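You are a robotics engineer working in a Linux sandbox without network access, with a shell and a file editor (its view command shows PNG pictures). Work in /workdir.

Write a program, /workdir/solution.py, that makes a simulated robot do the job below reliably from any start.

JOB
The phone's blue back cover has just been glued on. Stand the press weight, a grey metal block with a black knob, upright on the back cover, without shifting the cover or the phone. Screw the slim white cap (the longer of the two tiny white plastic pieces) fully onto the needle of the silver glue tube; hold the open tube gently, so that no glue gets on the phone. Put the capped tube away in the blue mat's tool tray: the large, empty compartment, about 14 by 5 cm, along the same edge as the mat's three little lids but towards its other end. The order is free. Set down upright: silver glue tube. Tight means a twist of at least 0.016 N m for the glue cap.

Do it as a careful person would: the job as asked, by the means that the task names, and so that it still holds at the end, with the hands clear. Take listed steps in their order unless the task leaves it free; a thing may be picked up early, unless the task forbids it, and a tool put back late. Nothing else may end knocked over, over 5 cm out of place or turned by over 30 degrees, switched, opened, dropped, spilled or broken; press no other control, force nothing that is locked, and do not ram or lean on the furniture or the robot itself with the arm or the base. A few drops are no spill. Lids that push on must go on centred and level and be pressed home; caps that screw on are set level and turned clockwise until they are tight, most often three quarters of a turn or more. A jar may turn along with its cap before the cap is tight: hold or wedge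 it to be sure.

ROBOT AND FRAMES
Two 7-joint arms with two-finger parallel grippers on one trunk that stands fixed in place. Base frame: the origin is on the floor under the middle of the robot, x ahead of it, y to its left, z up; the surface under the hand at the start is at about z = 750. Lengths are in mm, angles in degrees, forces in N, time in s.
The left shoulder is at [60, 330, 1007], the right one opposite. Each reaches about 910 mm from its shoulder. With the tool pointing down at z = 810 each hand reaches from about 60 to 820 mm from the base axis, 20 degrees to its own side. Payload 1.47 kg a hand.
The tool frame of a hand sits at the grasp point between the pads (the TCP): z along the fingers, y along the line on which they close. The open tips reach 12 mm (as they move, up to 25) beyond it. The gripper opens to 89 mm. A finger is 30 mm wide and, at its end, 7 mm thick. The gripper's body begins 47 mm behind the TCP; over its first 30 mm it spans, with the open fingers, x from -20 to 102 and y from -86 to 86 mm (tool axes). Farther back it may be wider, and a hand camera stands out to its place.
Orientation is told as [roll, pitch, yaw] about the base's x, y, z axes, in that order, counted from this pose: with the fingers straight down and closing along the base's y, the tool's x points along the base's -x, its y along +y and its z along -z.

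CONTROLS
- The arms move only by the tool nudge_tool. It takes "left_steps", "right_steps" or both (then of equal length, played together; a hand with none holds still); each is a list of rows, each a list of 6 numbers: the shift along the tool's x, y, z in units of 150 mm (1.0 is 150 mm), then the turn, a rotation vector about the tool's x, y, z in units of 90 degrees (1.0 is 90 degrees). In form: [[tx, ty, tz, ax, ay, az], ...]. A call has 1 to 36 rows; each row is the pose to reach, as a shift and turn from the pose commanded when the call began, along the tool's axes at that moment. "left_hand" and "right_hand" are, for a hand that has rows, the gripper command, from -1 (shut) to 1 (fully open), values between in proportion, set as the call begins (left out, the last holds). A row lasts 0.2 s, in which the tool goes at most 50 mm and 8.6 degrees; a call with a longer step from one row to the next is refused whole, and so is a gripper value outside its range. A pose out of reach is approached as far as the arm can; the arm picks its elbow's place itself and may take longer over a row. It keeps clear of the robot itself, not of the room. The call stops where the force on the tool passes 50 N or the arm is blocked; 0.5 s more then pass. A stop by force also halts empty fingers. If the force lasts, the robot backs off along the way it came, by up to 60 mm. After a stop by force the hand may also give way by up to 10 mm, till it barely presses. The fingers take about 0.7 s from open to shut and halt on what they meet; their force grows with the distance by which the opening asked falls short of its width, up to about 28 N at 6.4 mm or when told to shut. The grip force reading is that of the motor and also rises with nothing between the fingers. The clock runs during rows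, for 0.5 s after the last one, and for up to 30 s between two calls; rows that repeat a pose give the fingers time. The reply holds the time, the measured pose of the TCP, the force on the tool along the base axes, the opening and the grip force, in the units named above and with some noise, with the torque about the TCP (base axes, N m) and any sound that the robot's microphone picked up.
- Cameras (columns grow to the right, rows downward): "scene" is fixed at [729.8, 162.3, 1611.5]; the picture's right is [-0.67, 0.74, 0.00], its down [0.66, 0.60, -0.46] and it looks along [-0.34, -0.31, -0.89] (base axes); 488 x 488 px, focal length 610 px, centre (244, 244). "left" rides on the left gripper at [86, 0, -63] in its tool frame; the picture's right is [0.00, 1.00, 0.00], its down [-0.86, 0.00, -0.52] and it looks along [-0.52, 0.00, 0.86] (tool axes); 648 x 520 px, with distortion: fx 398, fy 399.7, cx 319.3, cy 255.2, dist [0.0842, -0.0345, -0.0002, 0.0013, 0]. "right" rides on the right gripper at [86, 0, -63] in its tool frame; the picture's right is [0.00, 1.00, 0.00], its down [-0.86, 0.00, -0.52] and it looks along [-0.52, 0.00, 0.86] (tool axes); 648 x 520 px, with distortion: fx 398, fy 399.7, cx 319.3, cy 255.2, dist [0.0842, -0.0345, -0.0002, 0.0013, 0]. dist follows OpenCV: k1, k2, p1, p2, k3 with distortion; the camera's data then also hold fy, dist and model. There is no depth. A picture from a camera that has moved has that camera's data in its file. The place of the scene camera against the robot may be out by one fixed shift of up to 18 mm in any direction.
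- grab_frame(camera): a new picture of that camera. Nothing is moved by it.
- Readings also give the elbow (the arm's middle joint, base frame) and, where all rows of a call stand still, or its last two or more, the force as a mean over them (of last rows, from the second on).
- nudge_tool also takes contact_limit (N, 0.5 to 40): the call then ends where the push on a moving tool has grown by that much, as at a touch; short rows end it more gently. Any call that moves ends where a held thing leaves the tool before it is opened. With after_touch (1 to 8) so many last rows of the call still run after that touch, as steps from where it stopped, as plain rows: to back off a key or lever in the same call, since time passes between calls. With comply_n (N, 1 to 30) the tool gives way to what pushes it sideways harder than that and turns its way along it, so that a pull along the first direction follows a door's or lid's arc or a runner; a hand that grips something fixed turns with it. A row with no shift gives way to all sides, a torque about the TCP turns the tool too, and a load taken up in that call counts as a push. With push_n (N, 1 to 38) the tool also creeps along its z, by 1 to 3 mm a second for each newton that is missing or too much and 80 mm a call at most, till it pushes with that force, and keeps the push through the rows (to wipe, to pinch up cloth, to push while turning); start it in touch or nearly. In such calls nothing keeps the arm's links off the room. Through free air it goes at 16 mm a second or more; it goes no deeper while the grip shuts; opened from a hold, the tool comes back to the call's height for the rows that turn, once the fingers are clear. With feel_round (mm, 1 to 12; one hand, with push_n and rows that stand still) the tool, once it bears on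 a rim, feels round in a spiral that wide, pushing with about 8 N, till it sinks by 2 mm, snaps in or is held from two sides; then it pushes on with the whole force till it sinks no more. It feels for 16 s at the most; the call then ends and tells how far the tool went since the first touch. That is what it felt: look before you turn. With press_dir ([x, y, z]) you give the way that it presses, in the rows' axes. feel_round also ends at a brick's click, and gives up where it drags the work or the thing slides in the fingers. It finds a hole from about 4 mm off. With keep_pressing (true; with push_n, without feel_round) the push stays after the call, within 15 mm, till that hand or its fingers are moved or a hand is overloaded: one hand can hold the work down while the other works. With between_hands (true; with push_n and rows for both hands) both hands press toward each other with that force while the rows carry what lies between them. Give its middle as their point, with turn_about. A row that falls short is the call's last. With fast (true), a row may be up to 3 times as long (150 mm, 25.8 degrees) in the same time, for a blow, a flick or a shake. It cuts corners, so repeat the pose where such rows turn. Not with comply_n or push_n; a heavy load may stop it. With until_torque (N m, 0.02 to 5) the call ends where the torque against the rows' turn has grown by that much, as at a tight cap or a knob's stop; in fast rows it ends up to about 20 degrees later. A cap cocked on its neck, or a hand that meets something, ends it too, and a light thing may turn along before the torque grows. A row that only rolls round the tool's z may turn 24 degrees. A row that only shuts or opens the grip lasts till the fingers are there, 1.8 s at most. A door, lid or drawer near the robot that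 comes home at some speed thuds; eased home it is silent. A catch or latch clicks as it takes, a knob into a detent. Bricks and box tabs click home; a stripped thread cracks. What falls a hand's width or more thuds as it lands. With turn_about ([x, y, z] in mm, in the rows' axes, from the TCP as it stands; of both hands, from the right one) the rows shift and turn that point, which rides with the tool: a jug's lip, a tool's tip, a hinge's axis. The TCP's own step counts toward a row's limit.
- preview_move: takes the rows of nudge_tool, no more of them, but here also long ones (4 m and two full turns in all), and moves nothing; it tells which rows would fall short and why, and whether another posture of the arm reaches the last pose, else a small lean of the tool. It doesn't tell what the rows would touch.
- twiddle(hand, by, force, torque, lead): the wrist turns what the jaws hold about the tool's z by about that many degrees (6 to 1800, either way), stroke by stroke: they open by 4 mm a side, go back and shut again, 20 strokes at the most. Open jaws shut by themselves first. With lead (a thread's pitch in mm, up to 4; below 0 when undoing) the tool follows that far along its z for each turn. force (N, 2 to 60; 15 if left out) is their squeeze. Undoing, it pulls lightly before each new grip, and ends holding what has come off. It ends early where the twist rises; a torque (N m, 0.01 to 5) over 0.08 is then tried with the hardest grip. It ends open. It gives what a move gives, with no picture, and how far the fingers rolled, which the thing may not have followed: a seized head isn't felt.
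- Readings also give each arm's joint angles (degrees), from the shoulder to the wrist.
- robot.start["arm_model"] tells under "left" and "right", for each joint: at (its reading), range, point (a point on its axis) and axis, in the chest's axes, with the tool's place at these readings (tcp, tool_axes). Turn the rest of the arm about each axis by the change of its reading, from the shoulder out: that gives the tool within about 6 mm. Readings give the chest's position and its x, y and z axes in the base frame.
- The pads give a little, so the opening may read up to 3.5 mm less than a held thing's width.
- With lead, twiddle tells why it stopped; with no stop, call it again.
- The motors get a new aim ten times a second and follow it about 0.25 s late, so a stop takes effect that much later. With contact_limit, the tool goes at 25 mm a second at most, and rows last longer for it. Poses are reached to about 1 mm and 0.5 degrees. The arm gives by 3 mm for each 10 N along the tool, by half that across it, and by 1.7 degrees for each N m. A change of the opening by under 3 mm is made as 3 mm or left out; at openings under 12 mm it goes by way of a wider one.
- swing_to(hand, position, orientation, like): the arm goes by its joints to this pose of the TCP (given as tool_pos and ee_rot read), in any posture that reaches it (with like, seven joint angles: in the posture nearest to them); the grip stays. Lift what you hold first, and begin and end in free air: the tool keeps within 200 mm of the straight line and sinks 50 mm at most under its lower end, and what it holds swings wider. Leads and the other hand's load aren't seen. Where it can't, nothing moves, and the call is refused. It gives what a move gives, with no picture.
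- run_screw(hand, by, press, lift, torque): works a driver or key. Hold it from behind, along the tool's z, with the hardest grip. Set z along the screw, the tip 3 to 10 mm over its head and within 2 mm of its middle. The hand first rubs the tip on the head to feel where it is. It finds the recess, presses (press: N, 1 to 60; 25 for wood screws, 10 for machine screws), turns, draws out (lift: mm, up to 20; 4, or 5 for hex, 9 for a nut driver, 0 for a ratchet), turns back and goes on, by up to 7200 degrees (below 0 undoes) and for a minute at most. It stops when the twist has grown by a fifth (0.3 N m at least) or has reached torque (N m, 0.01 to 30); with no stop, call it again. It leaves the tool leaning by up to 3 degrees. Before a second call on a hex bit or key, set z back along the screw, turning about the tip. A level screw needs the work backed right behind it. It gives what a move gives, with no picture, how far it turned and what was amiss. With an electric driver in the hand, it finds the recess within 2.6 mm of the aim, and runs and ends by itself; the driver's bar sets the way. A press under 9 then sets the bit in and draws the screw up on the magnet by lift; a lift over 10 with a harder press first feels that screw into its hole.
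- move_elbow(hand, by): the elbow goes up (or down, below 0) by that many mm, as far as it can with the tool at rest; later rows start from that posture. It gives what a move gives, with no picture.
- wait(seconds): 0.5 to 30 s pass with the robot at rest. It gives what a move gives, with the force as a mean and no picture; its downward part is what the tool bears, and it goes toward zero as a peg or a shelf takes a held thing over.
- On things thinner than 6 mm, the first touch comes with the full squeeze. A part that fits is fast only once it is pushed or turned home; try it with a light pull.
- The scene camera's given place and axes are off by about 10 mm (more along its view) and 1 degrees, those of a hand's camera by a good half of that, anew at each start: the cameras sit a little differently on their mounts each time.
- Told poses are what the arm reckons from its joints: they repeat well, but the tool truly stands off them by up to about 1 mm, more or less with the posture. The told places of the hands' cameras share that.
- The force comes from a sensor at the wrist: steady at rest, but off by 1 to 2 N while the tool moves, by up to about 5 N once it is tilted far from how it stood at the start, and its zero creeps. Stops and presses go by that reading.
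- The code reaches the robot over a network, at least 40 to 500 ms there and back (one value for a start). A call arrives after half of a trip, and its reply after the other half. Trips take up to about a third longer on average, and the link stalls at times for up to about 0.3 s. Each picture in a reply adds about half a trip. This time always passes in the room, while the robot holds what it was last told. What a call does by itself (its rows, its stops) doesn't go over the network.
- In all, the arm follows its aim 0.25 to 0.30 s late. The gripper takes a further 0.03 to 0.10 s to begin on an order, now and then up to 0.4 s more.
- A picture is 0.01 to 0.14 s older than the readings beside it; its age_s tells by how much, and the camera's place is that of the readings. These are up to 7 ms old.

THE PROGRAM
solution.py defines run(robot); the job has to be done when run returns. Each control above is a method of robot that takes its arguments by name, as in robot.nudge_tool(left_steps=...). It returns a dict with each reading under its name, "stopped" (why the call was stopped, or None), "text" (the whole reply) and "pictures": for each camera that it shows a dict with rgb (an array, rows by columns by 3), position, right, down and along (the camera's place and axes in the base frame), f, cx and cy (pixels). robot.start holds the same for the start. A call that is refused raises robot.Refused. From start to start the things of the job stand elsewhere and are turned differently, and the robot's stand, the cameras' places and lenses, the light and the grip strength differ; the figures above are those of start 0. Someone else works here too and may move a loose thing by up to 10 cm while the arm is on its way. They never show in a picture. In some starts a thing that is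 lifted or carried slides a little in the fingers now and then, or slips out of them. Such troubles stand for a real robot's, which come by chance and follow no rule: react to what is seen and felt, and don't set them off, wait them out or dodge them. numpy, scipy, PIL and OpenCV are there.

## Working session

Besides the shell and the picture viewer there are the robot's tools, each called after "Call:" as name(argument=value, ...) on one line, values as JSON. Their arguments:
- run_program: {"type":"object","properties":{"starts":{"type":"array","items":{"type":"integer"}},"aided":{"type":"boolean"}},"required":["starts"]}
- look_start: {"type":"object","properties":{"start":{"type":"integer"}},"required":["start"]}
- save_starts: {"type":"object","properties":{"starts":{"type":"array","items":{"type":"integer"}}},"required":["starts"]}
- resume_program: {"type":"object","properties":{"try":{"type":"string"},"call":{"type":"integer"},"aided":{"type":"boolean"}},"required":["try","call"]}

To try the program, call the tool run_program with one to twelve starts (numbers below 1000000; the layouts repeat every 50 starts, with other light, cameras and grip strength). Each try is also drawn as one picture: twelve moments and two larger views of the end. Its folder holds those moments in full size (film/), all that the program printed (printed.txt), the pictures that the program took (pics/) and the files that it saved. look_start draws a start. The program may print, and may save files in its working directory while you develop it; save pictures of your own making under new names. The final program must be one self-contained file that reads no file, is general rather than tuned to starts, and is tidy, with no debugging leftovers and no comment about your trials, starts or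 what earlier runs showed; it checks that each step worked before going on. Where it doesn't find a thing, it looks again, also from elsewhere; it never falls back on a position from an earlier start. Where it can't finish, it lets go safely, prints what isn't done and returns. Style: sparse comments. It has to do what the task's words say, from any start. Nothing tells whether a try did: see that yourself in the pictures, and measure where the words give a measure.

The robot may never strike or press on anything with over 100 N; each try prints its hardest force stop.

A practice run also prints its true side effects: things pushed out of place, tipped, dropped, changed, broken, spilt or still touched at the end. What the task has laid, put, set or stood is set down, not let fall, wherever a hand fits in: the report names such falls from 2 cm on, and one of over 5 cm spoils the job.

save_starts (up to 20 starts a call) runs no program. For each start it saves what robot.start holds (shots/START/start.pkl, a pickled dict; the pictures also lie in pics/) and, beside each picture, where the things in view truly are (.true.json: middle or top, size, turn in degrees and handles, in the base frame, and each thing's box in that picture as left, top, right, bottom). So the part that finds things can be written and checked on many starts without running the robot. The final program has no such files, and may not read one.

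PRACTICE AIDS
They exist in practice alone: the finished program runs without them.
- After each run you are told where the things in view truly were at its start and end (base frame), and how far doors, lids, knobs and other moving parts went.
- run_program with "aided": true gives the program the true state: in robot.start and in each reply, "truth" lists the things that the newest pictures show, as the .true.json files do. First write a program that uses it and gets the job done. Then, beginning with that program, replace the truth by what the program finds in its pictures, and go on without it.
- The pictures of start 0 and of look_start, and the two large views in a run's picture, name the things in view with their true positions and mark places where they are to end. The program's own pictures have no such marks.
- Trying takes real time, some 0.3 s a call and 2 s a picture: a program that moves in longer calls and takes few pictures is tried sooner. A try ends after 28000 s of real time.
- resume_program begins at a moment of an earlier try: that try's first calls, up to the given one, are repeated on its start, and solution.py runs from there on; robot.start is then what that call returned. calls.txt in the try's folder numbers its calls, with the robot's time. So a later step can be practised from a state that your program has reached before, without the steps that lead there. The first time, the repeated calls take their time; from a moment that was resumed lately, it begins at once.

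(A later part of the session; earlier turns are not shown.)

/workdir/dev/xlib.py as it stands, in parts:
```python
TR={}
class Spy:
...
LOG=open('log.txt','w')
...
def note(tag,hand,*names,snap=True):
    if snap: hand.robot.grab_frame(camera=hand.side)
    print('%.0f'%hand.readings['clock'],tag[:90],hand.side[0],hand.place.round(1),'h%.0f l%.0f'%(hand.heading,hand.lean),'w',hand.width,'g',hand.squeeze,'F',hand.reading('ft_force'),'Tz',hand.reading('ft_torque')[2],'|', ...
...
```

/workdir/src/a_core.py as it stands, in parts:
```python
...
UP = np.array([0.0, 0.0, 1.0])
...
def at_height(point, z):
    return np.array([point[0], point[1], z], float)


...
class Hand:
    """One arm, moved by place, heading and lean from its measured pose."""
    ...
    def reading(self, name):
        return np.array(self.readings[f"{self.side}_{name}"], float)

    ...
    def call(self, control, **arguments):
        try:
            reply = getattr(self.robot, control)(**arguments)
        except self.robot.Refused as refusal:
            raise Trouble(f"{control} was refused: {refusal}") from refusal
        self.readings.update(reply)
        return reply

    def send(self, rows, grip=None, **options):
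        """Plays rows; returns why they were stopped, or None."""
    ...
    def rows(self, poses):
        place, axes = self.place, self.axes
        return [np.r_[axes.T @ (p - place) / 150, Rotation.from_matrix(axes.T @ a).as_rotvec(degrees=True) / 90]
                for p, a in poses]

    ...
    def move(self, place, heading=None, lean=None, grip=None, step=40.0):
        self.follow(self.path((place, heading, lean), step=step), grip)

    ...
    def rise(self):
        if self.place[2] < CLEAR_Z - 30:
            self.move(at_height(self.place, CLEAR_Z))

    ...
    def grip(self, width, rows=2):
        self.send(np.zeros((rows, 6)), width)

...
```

```bash
cd /workdir && for s in 7 28 30 35; do echo "== $s"; grep "tilt\|roll\|TROUBLE\|!!" runs/039_start$s/log.txt | cut -c1-125 | head -14; done; echo; awk '$1>325' runs/039_start35/log.txt | head -32 | cut -c1-140
```

```text
== 7
48   TROUBLE the lying open tube is not where it was looked for
86   tilt [ -1.5 180.4] [487, -225, 823] y-176 t2
188   roll 181 False r [ 489.6 -227.3  871.5] h-13 l-0 w8.4 g23.8 F[ 0.5 -0.5  5.8] Tz0.00 turned 0
190   roll 6 False r [ 489.7 -226.9  871.4] h-19 l0 w8.4 g23.5 F[-0.7 -0.7  8.1] Tz0.01 turned 0
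219   roll 181 False r [ 489.1 -227.2  871.7] h-12 l0 w8.4 g23.6 F[-0.9  0.5  4.7] Tz0.01 turned 187
221   roll 6 False r [ 489.8 -227.7  871.5] h-18 l0 w8.4 g24.0 F[-1.7 -0.2  9.4] Tz0.01 turned 187
248   roll 181 True r [ 490.1 -227.6  872.2] h-5 l-0 w8.0 g23.6 F[-0.4  0.4  0.2] Tz-0.01 turned 374
250   roll 6 False r [ 491.2 -226.2  871.9] h-11 l0 w8.0 g24.3 F[-2.2  0.3  8.6] Tz0.02 turned 374
273   roll 181 True r [ 491.9 -224.5  872.8] h146 l0 w8.4 g23.5 F[0.  0.2 0.3] Tz0.01 turned 554
275   roll 6 False r [ 493.6 -222.9  872.8] h140 l0 w8.4 g23.7 F[-1.7  1.6  8.3] Tz0.02 turned 554
276   roll 152 True r [ 493.7 -222.6  872.9] h117 l1 w8.4 g23.6 F[0.5 0.7 0.8] Tz0.01 turned 583
278   roll 6 False r [ 495.7 -221.1  872.6] h111 l1 w8.4 g24.1 F[-0.9  1.9  9.1] Tz0.02 turned 583
280   roll 123 True r [ 497.1 -222.   873.1] h78 l2 w8.4 g24.2 F[0.8 0.2 0.5] Tz0.02 turned 612
282   roll 6 False r [ 498.9 -220.8  872.4] h72 l2 w8.4 g23.3 F[0.3 1.5 8.9] Tz0.01 turned 612
== 28
58   tilt [ -0.5 180.1] [493, -225, 824] y-180 t2
158   roll 181 False r [ 493.5 -225.3  872.9] h-13 l0 w8.4 g27.8 F[-1.3 -0.4  4.8] Tz0.01 turned 0
160   roll 6 False r [ 494.4 -225.3  872.8] h-18 l1 w8.4 g27.7 F[-2.3 -0.7  8.2] Tz0.01 turned 0
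188   roll 181 False r [ 494.9 -224.9  871.7] h-12 l1 w8.4 g28.3 F[-0.5  0.   4.8] Tz0.01 turned 187
190   roll 6 False r [ 496.  -225.   871.7] h-18 l0 w8.4 g28.3 F[-2.4 -0.5  8.4] Tz0.01 turned 187
216   roll 181 True r [ 497.  -225.1  872.6] h7 l0 w8.4 g27.9 F[-0.5 -0.3  0.7] Tz0.00 turned 374
218   roll 6 False r [ 498.4 -224.   872.3] h1 l0 w8.1 g27.9 F[-1.9 -0.8  8.6] Tz0.03 turned 374
220   roll 14 False r [ 498.1 -223.   872.1] h-12 l0 w8.1 g28.3 F[-2.1  1.3  6.8] Tz0.03 turned 541
222   roll 6 False r [ 498.5 -222.7  871.9] h-18 l0 w8.1 g27.8 F[-2.4  1.2  9.6] Tz0.03 turned 541
246   roll 181 True r [ 499.5 -220.   873.4] h155 l0 w8.4 g27.6 F[-0.3  0.   0.3] Tz0.01 turned 561
248   roll 6 False r [ 500.8 -219.2  873.3] h148 l-0 w8.1 g27.9 F[-2.   1.2  8.4] Tz0.03 turned 561
== 30
58   tilt [ -0.5 180.1] [495, -127, 824] y-180 t1
155   roll 181 False r [ 496.2 -126.9  872.2] h-1 l0 w8.0 g28.0 F[-1.  -0.4  5.3] Tz0.00 turned 0
156   roll 6 False r [ 497.4 -126.5  872.4] h-7 l0 w8.0 g28.7 F[-2.1 -0.7  8.6] Tz0.01 turned 0
182   roll 181 False r [ 498.4 -126.9  872.4] h-1 l0 w8.4 g27.6 F[-1.4 -0.5  5.5] Tz-0.01 turned 187
185   roll 6 False r [ 498.6 -126.8  872.2] h-7 l0 w8.4 g28.1 F[-1.3 -0.8  8.1] Tz0.00 turned 187
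210   roll 181 False r [ 499.7 -127.9  871.9] h-1 l0 w8.4 g28.0 F[-1.   0.8  5. ] Tz0.01 turned 374
213   roll 6 False r [ 499.8 -127.3  871.7] h-7 l0 w8.4 g27.8 F[-1.5  0.6  9.8] Tz0.01 turned 374
234   roll 181 True r [ 500.8 -125.3  872.9] h149 l-0 w8.4 g27.3 F[ 0.  -0.5  1.2] Tz-0.01 turned 561
236   roll 6 False r [ 501.7 -123.2  872.9] h144 l-0 w8.4 g27.8 F[-0.3  0.2  7.6] Tz0.02 turned 561
== 35
61   tilt [ -0.5 180.4] [508, -127, 823] y-180 t1
166   roll 181 False r [ 511.6 -126.7  872.1] h-2 l0 w8.2 g28.1 F[-2.1 -0.5  7. ] Tz-0.01 turned 0
168   roll 6 False r [ 512.  -126.5  872.1] h-8 l1 w8.2 g27.4 F[-1.  -0.2  7.7] Tz0.00 turned 0
198   roll 181 False r [ 513.1 -125.8  872. ] h-2 l0 w8.6 g27.3 F[-0.7 -0.6  6.1] Tz-0.01 turned 187
200   roll 6 False r [ 513.9 -126.2  871.9] h-8 l0 w8.6 g27.9 F[-2.  -0.6  9.4] Tz-0.01 turned 187
229   roll 181 True r [ 514.4 -125.1  872.2] h-1 l0 w8.6 g27.9 F[-0.4 -0.4  0.7] Tz-0.02 turned 374
231   roll 6 False r [ 514.7 -123.8  872. ] h-6 l1 w8.2 g28.0 F[-2.  -0.4  7.8] Tz0.00 turned 374
256   roll 181 True r [ 515.3 -122.   872.7] h143 l0 w8.2 g27.9 F[0.1 0.1 0.1] Tz-0.01 turned 560
258   roll 6 False r [ 516.4 -120.9  872.3] h137 l0 w8.2 g27.7 F[-0.7  0.6  7.3] Tz0.05 turned 560
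369   TROUBLE swing_to was refused: it found no way there; nothing moved
384   TROUBLE swing_to was refused: it found no way there; nothing moved
398   TROUBLE swing_to was refused: it found no way there; nothing moved
412   TROUBLE swing_to was refused: it found no way there; nothing moved
427   TROUBLE swing_to was refused: it found no way there; nothing moved

332   travel r [ 517. -121.  919.] h48 l-0 [  9.   9.  17. 114.  -3.  57. -21.]
335      fit v32 standing capped tube r15 [ 517.  -118.6  753. ] a138 sc 0.79 err [0.  0.4] | [517, -119, 806] y138 t0
335      fit v33 standing capped tube r15 [ 517.5 -118.6  753. ] a134 sc 0.74 err [0.5 0.4] | [517, -119, 806] y138 t0
340   feel False r [ 516.7 -118.2  873.4] h138 l0 w23.8 g0.1 F[-0.1  0.1 -0.1] Tz0.00
345   grip 0.0 r [ 516.8 -119.6  873.1] h138 l0 w8.2 g27.6 F[-0.1  0.1 -0.1] Tz0.00
357   feel True r [671.3 -85.4 872.9] h90 l0 w8.2 g27.7 F[-0.3  0.3  0.4] Tz0.00
360   grip 13.0 r [670.4 -86.3 873.1] h90 l0 w12.5 g0.1 F[-0.1  0.1  0. ] Tz-0.01
361   grip 26.0 r [670.4 -86.2 873.1] h90 l0 w26.5 g0.1 F[0.  0.3 0. ] Tz0.00
363 STEP check
369   travel r [465.  19. 948.] h40 l45 [ -4.  -1.  55. 141.  55.  -8. -47.]
369      fit v34 cover r110 [532.   75.2 763. ] a96 sc 0.86 err [-2.   0.2] | [534, 75, 762] y-90 t1
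369      fit v34 weight r30 [529.5  76.4 763. ] a92 sc 0.83 err [-1.5  1.5] | [531, 75, 788] y-86 t1
369    REFUSED swing_to it found no way there; nothing moved
369   TROUBLE swing_to was refused: it found no way there; nothing moved
369 STEP find_tube
373   travel r [ 486. -112. 1079.] h27 l36 [ 27. -24.   0. 137.   0.  31.   0.]
373      fit v35 lying open tube r280 [821.2  32.6 753. ] a208 sc 0.33 err [149.2 117.6] | [672, -85, 806] y90 t0
373      fit v35 lying capped tube r280 [543.2  63.6 753. ] a283 sc 0.44 err [-128.8  148.6] | [672, -85, 806] y90 t0
373      fit v35 standing open tube r280 [669.7 -84.2 753. ] a108 sc 0.48 err [-2.3  0.8] | [672, -85, 806] y90 t0
373      fit v35 standing capped tube r280 [670.6 -84.4 753. ] a282 sc 0.58 err [-1.4  0.7] | [672, -85, 806] y90 t0
380   travel r [ 593. -114.  919.] h22 l45 [ -10.   13.   23.  124. -100.   -4.   89.]
380      fit v36 lying open tube r110 [724.8 -71.4 753. ] a10 sc 0.27 err [52.8 13.7] | [672, -85, 806] y90 t0
380      fit v36 lying capped tube r110 [675.8  17.7 753. ] a92 sc 0.39 err [  3.8 102.6] | [672, -85, 806] y90 t0
380      fit v36 standing open tube r110 [670.3 -84.  753. ] a91 sc 0.53 err [-1.7  1. ] | [672, -85, 806] y90 t0
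380      fit v36 standing capped tube r110 [670.3 -84.4 753. ] a90 sc 0.72 err [-1.7  0.7] | [672, -85, 806] y90 t0
380 STEP stow
384    REFUSED swing_to it found no way there; nothing moved
384   TROUBLE swing_to was refused: it found no way there; nothing moved
384 STEP find_tube
388   travel r [ 488. -111. 1079.] h27 l36 [ 27. -24.   0. 137.   0.  31.   0.]
388      fit v37 lying open tube r280 [822.8  32.6 753. ] a207 sc 0.34 err [150.8 117.6] | [672, -85, 806] y90 t0
388      fit v37 lying capped tube r280 [544.2  63.6 753. ] a283 sc 0.45 err [-127.8  148.6] | [672, -85, 806] y90 t0
```

```bash
cd /workdir && cat > dev/x2.py <<'E'
def run(robot):
    robot=Spy(robot); rd=dict(robot.start); R=Hand(robot,'right',rd)
    note('start',R)
    R.grip(55,2); note('open',R)
    for i in range(3): note('w',R)
    R.call('wait',seconds=1.5); note('w',R)
    for i in range(4):
        R.move(R.place+15*UP); note('up',R)
E
cat src/a_core.py dev/xlib.py dev/x2.py > solution.py
```

```text
(no output)
```

Call:
resume_program(try="037_start7", call=35, aided=true)

```text
start 7: the program ran to its end; ended at 83 s after 16 calls; force stops 0; side effects: none; picture: runs/040_start7/film.png
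truly, at the start (base frame, mm): press weight middle [855.0, -333.0, 776.0], turned -5.0 degrees; phone back cover middle [484.0, -25.0, 762.0], turned -90.0 degrees; glue tube middle [501.0, -162.0, 766.0], turned 171.0 degrees; mat tool tray top [622.0, -187.0, 753.0], turned -90.0 degrees; glue cap middle [483.0, 89.0, 757.0], turned -175.0 degrees; precision screwdriver middle [520.0, -347.0, 757.0], turned 81.0 degrees; screwdriver swivel cap middle [455.0, -336.0, 759.0], turned to 0.0 degrees (shut 0.0, open 360.0); paste jar lid middle [423.0, 250.0, 769.0], turned -90.0 degrees; stained wipe middle [458.0, 221.0, 754.0], its own corners [[463.0, 189.0, 750.0], [457.0, 182.0, 751.0], [450.0, 189.0, 752.0], [450.0, 198.0, 753.0]], 31% lying open; holder thumb screw middle [546.0, 232.0, 772.0], turned to 0.0 degrees (shut 0.0, open 360.0); opened phone middle [484.0, -25.0, 757.0], turned -83.0 degrees; solder paste jar middle [423.0, 250.0, 760.0], turned -90.0 degrees; dispensing tip middle [593.0, 101.0, 756.0], turned -144.0 degrees; metal opening pick middle [585.0, 55.0, 755.0], turned -90.0 degrees; holder backstop middle [546.0, 232.0, 760.0], slid to 0.0 (shut 0.0, open 20.0); sensor ribbon middle [462.0, -68.0, 762.0]
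truly, at the end (base frame, mm): press weight middle [855.0, -333.0, 776.0], turned -5.0 degrees; phone back cover middle [484.0, -25.0, 762.0], turned -90.0 degrees; glue tube middle [488.0, -225.0, 806.0], turned -179.0 degrees; mat tool tray top [622.0, -187.0, 753.0], turned -90.0 degrees; precision screwdriver middle [520.0, -347.0, 757.0], turned 81.0 degrees; sensor ribbon middle [462.0, -68.0, 762.0]; silicone repair mat middle [510.0, -81.0, 754.0], turned -90.0 degrees; opened phone middle [484.0, -25.0, 757.0], turned -83.0 degrees; temperature dial middle [427.0, 534.0, 801.0], turned to 0.0 degrees (shut 0.0, open 240.0); paste jar lid middle [423.0, 250.0, 769.0], turned -90.0 degrees; solder paste jar middle [423.0, 250.0, 760.0], turned -90.0 degrees; plastic pry card middle [634.0, -47.0, 753.0], turned -90.0 degrees; yellow spudger middle [640.0, -47.0, 757.0], turned -90.0 degrees; steel parts dish middle [735.0, -335.0, 758.0], turned -90.0 degrees; stained wipe middle [458.0, 221.0, 754.0], its own corners [[463.0, 189.0, 750.0], [457.0, 182.0, 751.0], [450.0, 189.0, 752.0], [450.0, 198.0, 753.0]], 31% lying open; holder thumb screw middle [546.0, 232.0, 772.0], turned to 0.0 degrees (shut 0.0, open 360.0)
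truly, parts that move: screwdriver swivel cap turns from 0 (shut) to 360 (open) degrees: 0 at the start, 0 to 0 on the way, 0 at the end; holder thumb screw turns from 0 (shut) to 360 (open) degrees: 0 at the start, 0 to 0 on the way, 0 at the end; holder backstop slides from 0 (shut) to 20 (open) mm: 0 at the start, 0 to 0 on the way, 0 at the end; stripper switch slides from 0 (shut) to 8 (open) mm: 0 at the start, 0 to 0 on the way, 0 at the end; sprung holder jaw slides from 0 (shut) to 24 (open) mm: -0 at the start, -0 to -0 on the way, -0 at the end; charger switch slides from 0 (shut) to 10 (open) mm: 0 at the start, 0 to 0 on the way, 0 at the end; right mat lid turns from 0 (shut) to 150 (open) degrees: -0 at the start, -0 to -0 on the way, -0 at the end; middle mat lid turns from 0 (shut) to 150 (open) degrees: -0 at the start, -0 to -0 on the way, -0 at the end
```

```bash
cd /workdir && cut -c1-200 runs/040_start7/log.txt; ls runs/040_start7/pics | tr '\n' ' '
```

```text
71 start r [ 487.8 -240.3  825.7] h90 l78 w 31.6 g 4.3 F [0.  0.2 0.2] Tz -0.03 | [488, -225, 806] y-179 t0
73 open r [ 487.8 -240.3  825.7] h90 l78 w 55.2 g 0.1 F [-0.1  0.3  0. ] Tz -0.04 | [488, -225, 806] y-179 t0
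73 w r [ 487.8 -240.3  825.7] h90 l78 w 55.2 g 0.1 F [-0.1  0.3  0. ] Tz -0.04 | [488, -225, 806] y-179 t0
73 w r [ 487.8 -240.3  825.7] h90 l78 w 55.2 g 0.1 F [-0.1  0.3  0. ] Tz -0.04 | [488, -225, 806] y-179 t0
73 w r [ 487.8 -240.3  825.7] h90 l78 w 55.2 g 0.1 F [-0.1  0.3  0. ] Tz -0.04 | [488, -225, 806] y-179 t0
77 w r [ 487.8 -240.3  825.7] h90 l78 w 55.2 g 0.1 F [-0.2  0.3  0. ] Tz -0.05 | [488, -225, 806] y-179 t0
78 up r [ 488.4 -240.2  840.6] h90 l78 w 55.2 g 0.0 F [-0.1  0.3 -0.2] Tz -0.05 | [488, -225, 806] y-179 t0
79 up r [ 487.9 -239.7  855.7] h90 l78 w 55.2 g 0.0 F [-0.3  0.  -0.2] Tz -0.06 | [488, -225, 806] y-179 t0
81 up r [ 487.9 -240.   870.5] h90 l78 w 55.2 g 0.1 F [-0.3  0.2 -0.2] Tz -0.07 | [488, -225, 806] y-179 t0
82 up r [ 487.6 -239.9  885.6] h90 l78 w 55.2 g 0.0 F [-0.2  0.4 -0.1] Tz -0.05 | [488, -225, 806] y-179 t0
049_right.json 049_right.png 051_right.json 051_right.png 052_right.json 052_right.png 053_right.json 053_right.png 054_right.json 054_right.png 057_right.json 057_right.png 059_right.json 059_right.png 061_right.json 061_right.png 063_right.json 063_right.png 066_right.json 066_right.png 
```

```bash
cd /workdir && cat > dev/x2.py <<'E'
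def run(robot):
    robot=Spy(robot); rd=dict(robot.start); R=Hand(robot,'right',rd)
    note('start',R)
    for i in range(4): note('w',R)
    R.call('wait',seconds=1.5); note('w',R)
    R.rise(); note('up',R); robot.grab_frame(camera='scene'); note('up',R,snap=False)
E
cat src/a_core.py dev/xlib.py dev/x2.py > solution.py
```

```text
(no output)
```

Call:
resume_program(try="037_start7", call=36, aided=true)

```text
start 7: the program ran to its end; ended at 80 s after 10 calls; force stops 0; side effects: none; picture: runs/041_start7/film.png
truly, at the start (base frame, mm): press weight middle [855.0, -333.0, 776.0], turned -5.0 degrees; phone back cover middle [484.0, -25.0, 762.0], turned -90.0 degrees; glue tube middle [501.0, -162.0, 766.0], turned 171.0 degrees; mat tool tray top [622.0, -187.0, 753.0], turned -90.0 degrees; glue cap middle [483.0, 89.0, 757.0], turned -175.0 degrees; precision screwdriver middle [520.0, -347.0, 757.0], turned 81.0 degrees; screwdriver swivel cap middle [455.0, -336.0, 759.0], turned to 0.0 degrees (shut 0.0, open 360.0); paste jar lid middle [423.0, 250.0, 769.0], turned -90.0 degrees; stained wipe middle [458.0, 221.0, 754.0], its own corners [[463.0, 189.0, 750.0], [457.0, 182.0, 751.0], [450.0, 189.0, 752.0], [450.0, 198.0, 753.0]], 31% lying open; holder thumb screw middle [546.0, 232.0, 772.0], turned to 0.0 degrees (shut 0.0, open 360.0); opened phone middle [484.0, -25.0, 757.0], turned -83.0 degrees; solder paste jar middle [423.0, 250.0, 760.0], turned -90.0 degrees; dispensing tip middle [593.0, 101.0, 756.0], turned -144.0 degrees; metal opening pick middle [585.0, 55.0, 755.0], turned -90.0 degrees; holder backstop middle [546.0, 232.0, 760.0], slid to 0.0 (shut 0.0, open 20.0); sensor ribbon middle [462.0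, -68.0, 762.0]
truly, at the end (base frame, mm): press weight middle [855.0, -333.0, 776.0], turned -5.0 degrees; phone back cover middle [484.0, -25.0, 762.0], turned -90.0 degrees; glue tube middle [488.0, -276.0, 761.0], turned -179.0 degrees; mat tool tray top [622.0, -187.0, 753.0], turned -90.0 degrees; precision screwdriver middle [520.0, -347.0, 757.0], turned 81.0 degrees; temperature dial middle [427.0, 534.0, 801.0], turned to 0.0 degrees (shut 0.0, open 240.0); paste jar lid middle [423.0, 250.0, 769.0], turned -90.0 degrees; sensor ribbon middle [462.0, -68.0, 762.0]; solder paste jar middle [423.0, 250.0, 760.0], turned -90.0 degrees; silicone repair mat middle [510.0, -81.0, 754.0], turned -90.0 degrees; purple wire middle [356.0, 371.0, 713.0]; stained wipe middle [458.0, 221.0, 754.0], its own corners [[463.0, 189.0, 750.0], [457.0, 182.0, 751.0], [450.0, 189.0, 752.0], [450.0, 198.0, 753.0]], 31% lying open; opened phone middle [484.0, -25.0, 757.0], turned -83.0 degrees; holder thumb screw middle [546.0, 232.0, 772.0], turned to 0.0 degrees (shut 0.0, open 360.0); stripper switch middle [638.0, 349.0, 801.0], slid to 0.0 (shut 0.0, open 8.0); holder backstop middle [546.0, 232.0, 760.0], slid to 0.0 (shut 0.0, open 20.0)
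truly, parts that move: screwdriver swivel cap turns from 0 (shut) to 360 (open) degrees: 0 at the start, 0 to 0 on the way, 0 at the end; holder thumb screw turns from 0 (shut) to 360 (open) degrees: 0 at the start, 0 to 0 on the way, 0 at the end; holder backstop slides from 0 (shut) to 20 (open) mm: 0 at the start, 0 to 0 on the way, 0 at the end; temperature dial turns from 0 (shut) to 240 (open) degrees: 0 at the start, 0 to 0 on the way, 0 at the end; stripper switch slides from 0 (shut) to 8 (open) mm: 0 at the start, 0 to 0 on the way, 0 at the end
```

```bash
cd /workdir && cut -c1-200 runs/041_start7/log.txt
```

```text
72 start r [ 487.9 -240.7  825.8] h90 l78 w 55.2 g 0.0 F [-0.2 -0.4  0.8] Tz -0.05 | [488, -255, 796] y-179 t34
72 w r [ 487.9 -240.7  825.8] h90 l78 w 55.2 g 0.0 F [-0.2 -0.4  0.8] Tz -0.05 | [488, -255, 796] y-179 t34
72 w r [ 487.9 -240.7  825.8] h90 l78 w 55.2 g 0.0 F [-0.2 -0.4  0.8] Tz -0.05 | [488, -255, 796] y-179 t34
72 w r [ 487.9 -240.7  825.8] h90 l78 w 55.2 g 0.0 F [-0.2 -0.4  0.8] Tz -0.05 | [488, -255, 796] y-179 t34
72 w r [ 487.9 -240.7  825.8] h90 l78 w 55.2 g 0.0 F [-0.2 -0.4  0.8] Tz -0.05 | [488, -255, 796] y-179 t34
77 w r [ 487.8 -240.5  825.7] h90 l78 w 55.2 g 0.1 F [-0.3 -0.3  0.5] Tz -0.06 | [488, -255, 796] y-179 t34
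79 up r [ 487.2 -239.6  974.8] h90 l78 w 55.2 g 0.0 F [0.  0.3 0.1] Tz -0.02 | [488, -276, 761] y-179 t79
79 up r [ 487.2 -239.6  974.8] h90 l78 w 55.2 g 0.0 F [0.  0.3 0.1] Tz -0.02 | [488, -276, 761] y-179 t79
```

```bash
cd /workdir && cat > dev/x2.py <<'E'
def run(robot):
    robot=Spy(robot); rd=dict(robot.start); R=Hand(robot,'right',rd)
    def look():
        robot.grab_frame(camera='right'); t=TR['glue tube']; return np.array(t['centre']),t['tilt']
    def put(): R.send(R.rows([(p,R.axes) for p in np.linspace(R.place,R.place-12*UP,11)[1:]]),contact_limit=1.0)
    R.call('wait',seconds=0.5)
    for method,lean,n in (('A',0,8),('B',0,8),('A',1.5,6),('B',1.5,6),('A',-1.5,5),('B',-1.5,5)):
      for i in range(n):
        p=R.place; g0=R.squeeze
        if method=='B':
            R.grip(32.5); mid=(R.width,R.squeeze); R.grip(36)
        else: mid=None
        R.grip(55); q=R.place
        c,t=look()
        print(method,lean,'z%.1f g%.1f'%(p[2],g0),mid,'jump',(q-p).round(1),c,t,file=LOG,flush=True)
        if t>10:
            R.move(R.place+[0,46,0],step=3); R.call('wait',seconds=1); R.move(R.place-[0,46,0],step=6)
            c,t=look(); print('   pushed',c,t,file=LOG,flush=True)
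            if t>10: return
        R.move(np.array([c[0],c[1]-15,826]),90,78); R.grip(29.3); R.move(R.place+6*UP,lean=78+lean); put()
E
cat src/a_core.py dev/xlib.py dev/x2.py > solution.py
```

```text
(no output)
```

Call:
resume_program(try="037_start7", call=35, aided=true)

```text
start 7: the program crashed; ended at 85 s after 12 calls; force stops 0; side effects: glue tube is still touched; picture: runs/042_start7/film.png
truly, at the start (base frame, mm): press weight middle [855.0, -333.0, 776.0], turned -5.0 degrees; phone back cover middle [484.0, -25.0, 762.0], turned -90.0 degrees; glue tube middle [501.0, -162.0, 766.0], turned 171.0 degrees; mat tool tray top [622.0, -187.0, 753.0], turned -90.0 degrees; glue cap middle [483.0, 89.0, 757.0], turned -175.0 degrees; precision screwdriver middle [520.0, -347.0, 757.0], turned 81.0 degrees; screwdriver swivel cap middle [455.0, -336.0, 759.0], turned to 0.0 degrees (shut 0.0, open 360.0); paste jar lid middle [423.0, 250.0, 769.0], turned -90.0 degrees; stained wipe middle [458.0, 221.0, 754.0], its own corners [[463.0, 189.0, 750.0], [457.0, 182.0, 751.0], [450.0, 189.0, 752.0], [450.0, 198.0, 753.0]], 31% lying open; holder thumb screw middle [546.0, 232.0, 772.0], turned to 0.0 degrees (shut 0.0, open 360.0); opened phone middle [484.0, -25.0, 757.0], turned -83.0 degrees; solder paste jar middle [423.0, 250.0, 760.0], turned -90.0 degrees; dispensing tip middle [593.0, 101.0, 756.0], turned -144.0 degrees; metal opening pick middle [585.0, 55.0, 755.0], turned -90.0 degrees; holder backstop middle [546.0, 232.0, 760.0], slid to 0.0 (shut 0.0, open 20.0); sensor ribbon middle [462.0, -68.0, 762.0]
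truly, at the end (base frame, mm): press weight middle [855.0, -333.0, 776.0], turned -5.0 degrees; phone back cover middle [484.0, -25.0, 762.0], turned -90.0 degrees; glue tube middle [489.0, -256.0, 796.0], turned -179.0 degrees; mat tool tray top [622.0, -187.0, 753.0], turned -90.0 degrees; precision screwdriver middle [520.0, -347.0, 757.0], turned 81.0 degrees; silicone repair mat middle [510.0, -81.0, 754.0], turned -90.0 degrees; sensor ribbon middle [462.0, -68.0, 762.0]; opened phone middle [484.0, -25.0, 757.0], turned -83.0 degrees; temperature dial middle [427.0, 534.0, 801.0], turned to 0.0 degrees (shut 0.0, open 240.0); plastic pry card middle [634.0, -47.0, 753.0], turned -90.0 degrees; yellow spudger middle [640.0, -47.0, 757.0], turned -90.0 degrees; paste jar lid middle [423.0, 250.0, 769.0], turned -90.0 degrees; steel parts dish middle [735.0, -335.0, 758.0], turned -90.0 degrees; solder paste jar middle [423.0, 250.0, 760.0], turned -90.0 degrees; purple wire middle [356.0, 371.0, 713.0]; stained wipe middle [458.0, 221.0, 754.0], its own corners [[463.0, 189.0, 750.0], [457.0, 182.0, 751.0], [450.0, 189.0, 752.0], [450.0, 198.0, 753.0]], 31% lying open
truly, parts that move: screwdriver swivel cap turns from 0 (shut) to 360 (open) degrees: 0 at the start, 0 to 0 on the way, 0 at the end; holder thumb screw turns from 0 (shut) to 360 (open) degrees: 0 at the start, 0 to 0 on the way, 0 at the end; holder backstop slides from 0 (shut) to 20 (open) mm: 0 at the start, 0 to 0 on the way, 0 at the end; temperature dial turns from 0 (shut) to 240 (open) degrees: 0 at the start, 0 to 0 on the way, 0 at the end
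Traceback (most recent call last):
  File "solution.py", line 346, in run
    R.move(np.array([c[0],c[1]-15,826]),90,78); R.grip(29.3); R.move(R.place+6*UP,lean=78+lean); put()
                                                              ~~~~~~^^^^^^^^^^^^^^^^^^^^^^^^^^^
  File "solution.py", line 222, in move
    self.follow(self.path((place, heading, lean), step=step), grip)
    ~~~~~~~~~~~^^^^^^^^^^^^^^^^^^^^^^^^^^^^^^^^^^^^^^^^^^^^^^^^^^^^
  File "solution.py", line 207, in follow
    stopped = self.send(self.rows(poses[first:first + 23]), grip)
  File "solution.py", line 193, in send
    require("left the tool" not in (reply["stopped"] or ""), f"the {self.side} hand lost what it held")
    ~~~~~~~^^^^^^^^^^^^^^^^^^^^^^^^^^^^^^^^^^^^^^^^^^^^^^^^^^^^^^^^^^^^^^^^^^^^^^^^^^^^^^^^^^^^^^^^^^^^
  File "solution.py", line 29, in require
    raise Trouble(complaint)
<run_path>.Trouble: the right hand lost what it held
```

```bash
cd /workdir && cut -c1-200 runs/042_start7/log.txt
```

```text
A 0 z825.7 g4.2 None jump [0. 0. 0.] [ 488. -225.  806.] 0
A 0 z825.7 g3.9 None jump [0. 0. 0.] [ 488. -225.  806.] 0
```

```bash
cd /workdir && awk '$2>54 && $2<61' runs/036_start0/calls.txt; sed -i "s/    R.call('wait',seconds=0.5)\$//" dev/x2.py && python3 - <<'E'
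s=open('/workdir/dev/x2.py').read()
s=s.replace("R.move(np.array([c[0],c[1]-15,826]),90,78); R.grip(29.3); R.move(R.place+6*UP,lean=78+lean); put()","R.move(np.array([c[0],c[1]-15,826.5]),90,78); R.grip(28.8); R.move(R.place+6*UP,lean=78+lean); put()")
s=s.replace("(('A',0,8),('B',0,8),('A',1.5,6),('B',1.5,6),('A',-1.5,5),('B',-1.5,5))","(('A',0,8),('B',0,5),('B',1.5,6),('A',1.5,6),('B',-1.5,5),('A',-1.5,5),('B',2.5,4),('A',2.5,4))")
open('/workdir/dev/x2.py','w').write(s)
E
cat src/a_core.py dev/xlib.py dev/x2.py > solution.py
```

```text
31 54.4 s nudge_tool
32 55.2 s nudge_tool
33 55.2 s grab_frame
34 59.2 s nudge_tool
35 60.4 s nudge_tool
```

Call:
resume_program(try="036_start0", call=34, aided=true)

```text
start 0: the program ran to its end; ended at 221 s after 134 calls; force stops 0; side effects: none; picture: runs/043_start0/film.png
truly, at the start (base frame, mm): press weight middle [718.0, -95.0, 776.0], turned 63.0 degrees; phone back cover middle [484.0, 25.0, 762.0], turned -90.0 degrees; glue tube middle [501.0, -112.0, 766.0], turned 171.0 degrees; mat tool tray top [622.0, -137.0, 753.0], turned -90.0 degrees; glue cap middle [483.0, 139.0, 757.0], turned -175.0 degrees; paste jar lid middle [423.0, 300.0, 769.0], turned -90.0 degrees; stained wipe middle [458.0, 271.0, 754.0], its own corners [[463.0, 239.0, 750.0], [457.0, 232.0, 751.0], [450.0, 239.0, 752.0], [450.0, 248.0, 753.0]], 31% lying open; solder paste jar middle [423.0, 300.0, 760.0], turned -90.0 degrees; holder thumb screw middle [546.0, 282.0, 772.0], turned to 0.0 degrees (shut 0.0, open 360.0); opened phone middle [484.0, 25.0, 757.0], turned -83.0 degrees; screwdriver swivel cap middle [455.0, -286.0, 759.0], turned to 0.0 degrees (shut 0.0, open 360.0); dispensing tip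 middle [593.0, 151.0, 756.0], turned -144.0 degrees; holder backstop middle [546.0, 282.0, 760.0], slid to 0.0 (shut 0.0, open 20.0); metal opening pick middle [585.0, 105.0, 755.0], turned -90.0 degrees; sensor ribbon middle [462.0, -18.0, 762.0]; precision screwdriver middle [520.0, -297.0, 757.0], turned 81.0 degrees
truly, at the end (base frame, mm): press weight middle [718.0, -95.0, 776.0], turned 63.0 degrees; phone back cover middle [484.0, 25.0, 762.0], turned -90.0 degrees; glue tube middle [497.0, -152.0, 761.0], turned -179.0 degrees; mat tool tray top [623.0, -137.0, 753.0], turned -90.0 degrees; precision screwdriver middle [520.0, -297.0, 757.0], turned 81.0 degrees; silicone repair mat middle [510.0, -30.0, 754.0], turned -90.0 degrees; sensor ribbon middle [462.0, -18.0, 762.0]; opened phone middle [484.0, 25.0, 757.0], turned -83.0 degrees; paste jar lid middle [423.0, 300.0, 769.0], turned -90.0 degrees; plastic pry card middle [634.0, 3.0, 753.0], turned -90.0 degrees; yellow spudger middle [640.0, 3.0, 757.0], turned -90.0 degrees; solder paste jar middle [423.0, 300.0, 760.0], turned -90.0 degrees; steel parts dish middle [735.0, -285.0, 758.0], turned -90.0 degrees; stained wipe middle [458.0, 271.0, 754.0], its own corners [[463.0, 239.0, 750.0], [457.0, 232.0, 751.0], [450.0, 239.0, 752.0], [450.0, 248.0, 753.0]], 31% lying open; holder thumb screw middle [546.0, 282.0, 772.0], turned to 0.0 degrees (shut 0.0, open 360.0); holder backstop middle [546.0, 282.0, 760.0], slid to 0.0 (shut 0.0, open 20.0)
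truly, parts that move: holder thumb screw turns from 0 (shut) to 360 (open) degrees: 0 at the start, 0 to 0 on the way, 0 at the end; screwdriver swivel cap turns from 0 (shut) to 360 (open) degrees: 0 at the start, 0 to 0 on the way, 0 at the end; holder backstop slides from 0 (shut) to 20 (open) mm: 0 at the start, 0 to 0 on the way, 0 at the end; stripper switch slides from 0 (shut) to 8 (open) mm: 0 at the start, 0 to 0 on the way, 0 at the end; sprung holder jaw slides from 0 (shut) to 24 (open) mm: -0 at the start, -0 to -0 on the way, -0 at the end; charger switch slides from 0 (shut) to 10 (open) mm: 0 at the start, 0 to 0 on the way, 0 at the end; right mat lid turns from 0 (shut) to 150 (open) degrees: -0 at the start, -0 to -0 on the way, -0 at the end; middle mat lid turns from 0 (shut) to 150 (open) degrees: -0 at the start, -0 to -0 on the way, -0 at the end
```

```bash
cd /workdir && cut -c1-200 runs/043_start0/log.txt
```

```text
A 0 z827.1 g6.1 None jump [0. 0. 0.] [ 491. -178.  806.] 0
A 0 z826.5 g7.5 None jump [-0.1  0.   0. ] [ 492. -178.  806.] 0
A 0 z826.4 g9.2 None jump [0. 0. 0.] [ 492. -178.  806.] 0
A 0 z826.5 g7.3 None jump [-0.1  0.   0. ] [ 492. -177.  806.] 0
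A 0 z826.6 g10.1 None jump [0. 0. 0.] [ 492. -177.  806.] 0
A 0 z826.3 g10.4 None jump [ 0.  -0.1  0. ] [ 492. -177.  806.] 0
A 0 z826.7 g10.0 None jump [0. 0. 0.] [ 493. -176.  806.] 0
A 0 z826.7 g7.5 None jump [-0.1  0.   0. ] [ 494. -176.  806.] 0
B 0 z827.0 g8.2 (31.6, 8.1) jump [0. 0. 0.] [ 493. -176.  806.] 0
B 0 z826.4 g10.3 (32.8, 0.0) jump [ 0.  -0.2  0. ] [ 494. -176.  806.] 0
B 0 z826.7 g7.4 (31.6, 7.1) jump [ 0.  -0.2  0.1] [ 494. -206.  796.] 34
   pushed [ 495. -174.  806.] 0
B 0 z825.9 g9.3 (32.8, 0.1) jump [-0.1  0.   0. ] [ 496. -174.  806.] 0
B 0 z826.6 g7.6 (31.6, 7.4) jump [ 0.  -0.2 -0.2] [ 496. -174.  806.] 0
B 1.5 z826.8 g7.6 (33.6, 0.8) jump [-0.1  0.   0.1] [ 495. -173.  806.] 0
B 1.5 z825.6 g8.3 (31.6, 7.8) jump [0. 0. 0.] [ 496. -172.  806.] 0
B 1.5 z826.7 g7.6 (31.2, 7.7) jump [0. 0. 0.] [ 496. -170.  806.] 0
B 1.5 z825.4 g10.0 (32.8, 0.0) jump [ 0.  -0.1  0. ] [ 497. -169.  806.] 0
B 1.5 z826.0 g9.7 (32.8, 0.0) jump [ 0.  -0.2 -0.1] [ 498. -198.  794.] 36
   pushed [ 497. -152.  761.] 79
```

```bash
cd /workdir && cat > dev/x2.py <<'E'
def run(robot):
    robot=Spy(robot); rd=dict(robot.start); R=Hand(robot,'right',rd)
    def look():
        robot.grab_frame(camera='right'); t=TR['glue tube']; return np.array(t['centre']),t['tilt']
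    R.grip(55); c,t=look(); home=c.copy()
    res={}
    try:
      for i in range(N):
        for dz,lean in CASES:
            R.move(np.array([c[0],c[1]-15,826.5]),90,78); z0,l0=R.place[2],R.lean; R.grip(29.2)
            R.move(np.array([home[0],home[1]-15,832]),lean=l0+lean); R.move(at_height(R.place,z0-0.26*lean+dz+1.5),step=2); R.move(at_height(R.place,z0-0.26*lean+dz))
            info='dz%.1f dl%.1f g%.1f F%s'%(R.place[2]-z0+0.26*lean,R.lean-l0,R.squeeze,R.reading('ft_force')[1:])
            R.grip(55,3); c,t=look()
            res.setdefault((dz,lean),[]).append(int(t>10))
            if i==0 or t>0: print((dz,lean),info,c,t,file=LOG,flush=True)
            if t>10:
                R.move(R.place+[0,36,0],step=4)
                for k in range(9):
                    c,t=look()
                    if t<1 or t>50: break
                    R.move(R.place+[0,2,0])
                if t>2: print('lost',c,t,file=LOG); return
                R.move(R.place-[0,30,0],step=6); c,t=look()
    finally:
        for k,v in res.items(): print(k,sum(v),'of',len(v),file=LOG,flush=True)
N=12; CASES=[(-1.2,0.7),(-1.2,-0.5),(0.6,0.7),(0.6,-0.5)]
E
cat src/a_core.py dev/xlib.py dev/x2.py > solution.py
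```

```text
(no output)
```

Call:
resume_program(try="036_start0", call=34, aided=true)

```text
start 0: the program ran to its end; ended at 116 s after 62 calls; force stops 0; side effects: glue tube is still touched; glue tube does not stay where it was left; picture: runs/044_start0/film.png
truly, at the start (base frame, mm): press weight middle [718.0, -95.0, 776.0], turned 63.0 degrees; phone back cover middle [484.0, 25.0, 762.0], turned -90.0 degrees; glue tube middle [501.0, -112.0, 766.0], turned 171.0 degrees; mat tool tray top [622.0, -137.0, 753.0], turned -90.0 degrees; glue cap middle [483.0, 139.0, 757.0], turned -175.0 degrees; paste jar lid middle [423.0, 300.0, 769.0], turned -90.0 degrees; stained wipe middle [458.0, 271.0, 754.0], its own corners [[463.0, 239.0, 750.0], [457.0, 232.0, 751.0], [450.0, 239.0, 752.0], [450.0, 248.0, 753.0]], 31% lying open; solder paste jar middle [423.0, 300.0, 760.0], turned -90.0 degrees; holder thumb screw middle [546.0, 282.0, 772.0], turned to 0.0 degrees (shut 0.0, open 360.0); opened phone middle [484.0, 25.0, 757.0], turned -83.0 degrees; screwdriver swivel cap middle [455.0, -286.0, 759.0], turned to 0.0 degrees (shut 0.0, open 360.0); dispensing tip middle [593.0, 151.0, 756.0], turned -144.0 degrees; holder backstop middle [546.0, 282.0, 760.0], slid to 0.0 (shut 0.0, open 20.0); metal opening pick middle [585.0, 105.0, 755.0], turned -90.0 degrees; sensor ribbon middle [462.0, -18.0, 762.0]; precision screwdriver middle [520.0, -297.0, 757.0], turned 81.0 degrees
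truly, at the end (base frame, mm): press weight middle [718.0, -95.0, 776.0], turned 63.0 degrees; phone back cover middle [484.0, 25.0, 762.0], turned -90.0 degrees; glue tube middle [491.0, -149.0, 784.0], turned -179.0 degrees; mat tool tray top [622.0, -137.0, 753.0], turned -90.0 degrees; silicone repair mat middle [510.0, -31.0, 754.0], turned -90.0 degrees; sensor ribbon middle [462.0, -18.0, 762.0]; precision screwdriver middle [520.0, -297.0, 757.0], turned 81.0 degrees; opened phone middle [484.0, 25.0, 757.0], turned -83.0 degrees; plastic pry card middle [634.0, 3.0, 753.0], turned -90.0 degrees; yellow spudger middle [640.0, 3.0, 757.0], turned -90.0 degrees; paste jar lid middle [423.0, 300.0, 769.0], turned -90.0 degrees; solder paste jar middle [423.0, 300.0, 760.0], turned -90.0 degrees; right mat lid middle [635.0, 74.0, 759.0], turned to -0.0 degrees (shut 0.0, open 150.0); metal opening pick middle [585.0, 105.0, 755.0], turned -90.0 degrees; stained wipe middle [458.0, 271.0, 754.0], its own corners [[463.0, 239.0, 750.0], [457.0, 232.0, 751.0], [450.0, 239.0, 752.0], [450.0, 248.0, 753.0]], 31% lying open; temperature dial middle [427.0, 584.0, 801.0], turned to 0.0 degrees (shut 0.0, open 240.0)
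truly, parts that move: holder thumb screw turns from 0 (shut) to 360 (open) degrees: 0 at the start, 0 to 0 on the way, 0 at the end; screwdriver swivel cap turns from 0 (shut) to 360 (open) degrees: 0 at the start, 0 to 0 on the way, 0 at the end; holder backstop slides from 0 (shut) to 20 (open) mm: 0 at the start, 0 to 0 on the way, 0 at the end; temperature dial turns from 0 (shut) to 240 (open) degrees: 0 at the start, 0 to 0 on the way, 0 at the end; right mat lid turns from 0 (shut) to 150 (open) degrees: -0 at the start, -0 to -0 on the way, -0 at the end
```

```bash
cd /workdir && cut -c1-200 runs/044_start0/log.txt
```

```text
(-1.2, 0.7) dz-0.2 dl0.7 g7.6 F[-0.1  2.8] [ 491. -177.  806.] 0
(-1.2, -0.5) dz-0.0 dl-0.6 g7.6 F[-0.8  5.1] [ 492. -178.  806.] 0
(0.6, 0.7) dz0.6 dl0.7 g7.9 F[ 0.  -0.1] [ 492. -179.  806.] 0
(0.6, -0.5) dz0.5 dl-0.4 g7.4 F[ 0.  -0.2] [ 491. -179.  806.] 0
(-1.2, -0.5) dz0.3 dl-0.6 g7.5 F[-0.9  5.1] [ 491. -208.  795.] 35
lost [ 491. -149.  784.] 51
(-1.2, 0.7) 0 of 2
(-1.2, -0.5) 1 of 2
(0.6, 0.7) 0 of 1
(0.6, -0.5) 0 of 1
```

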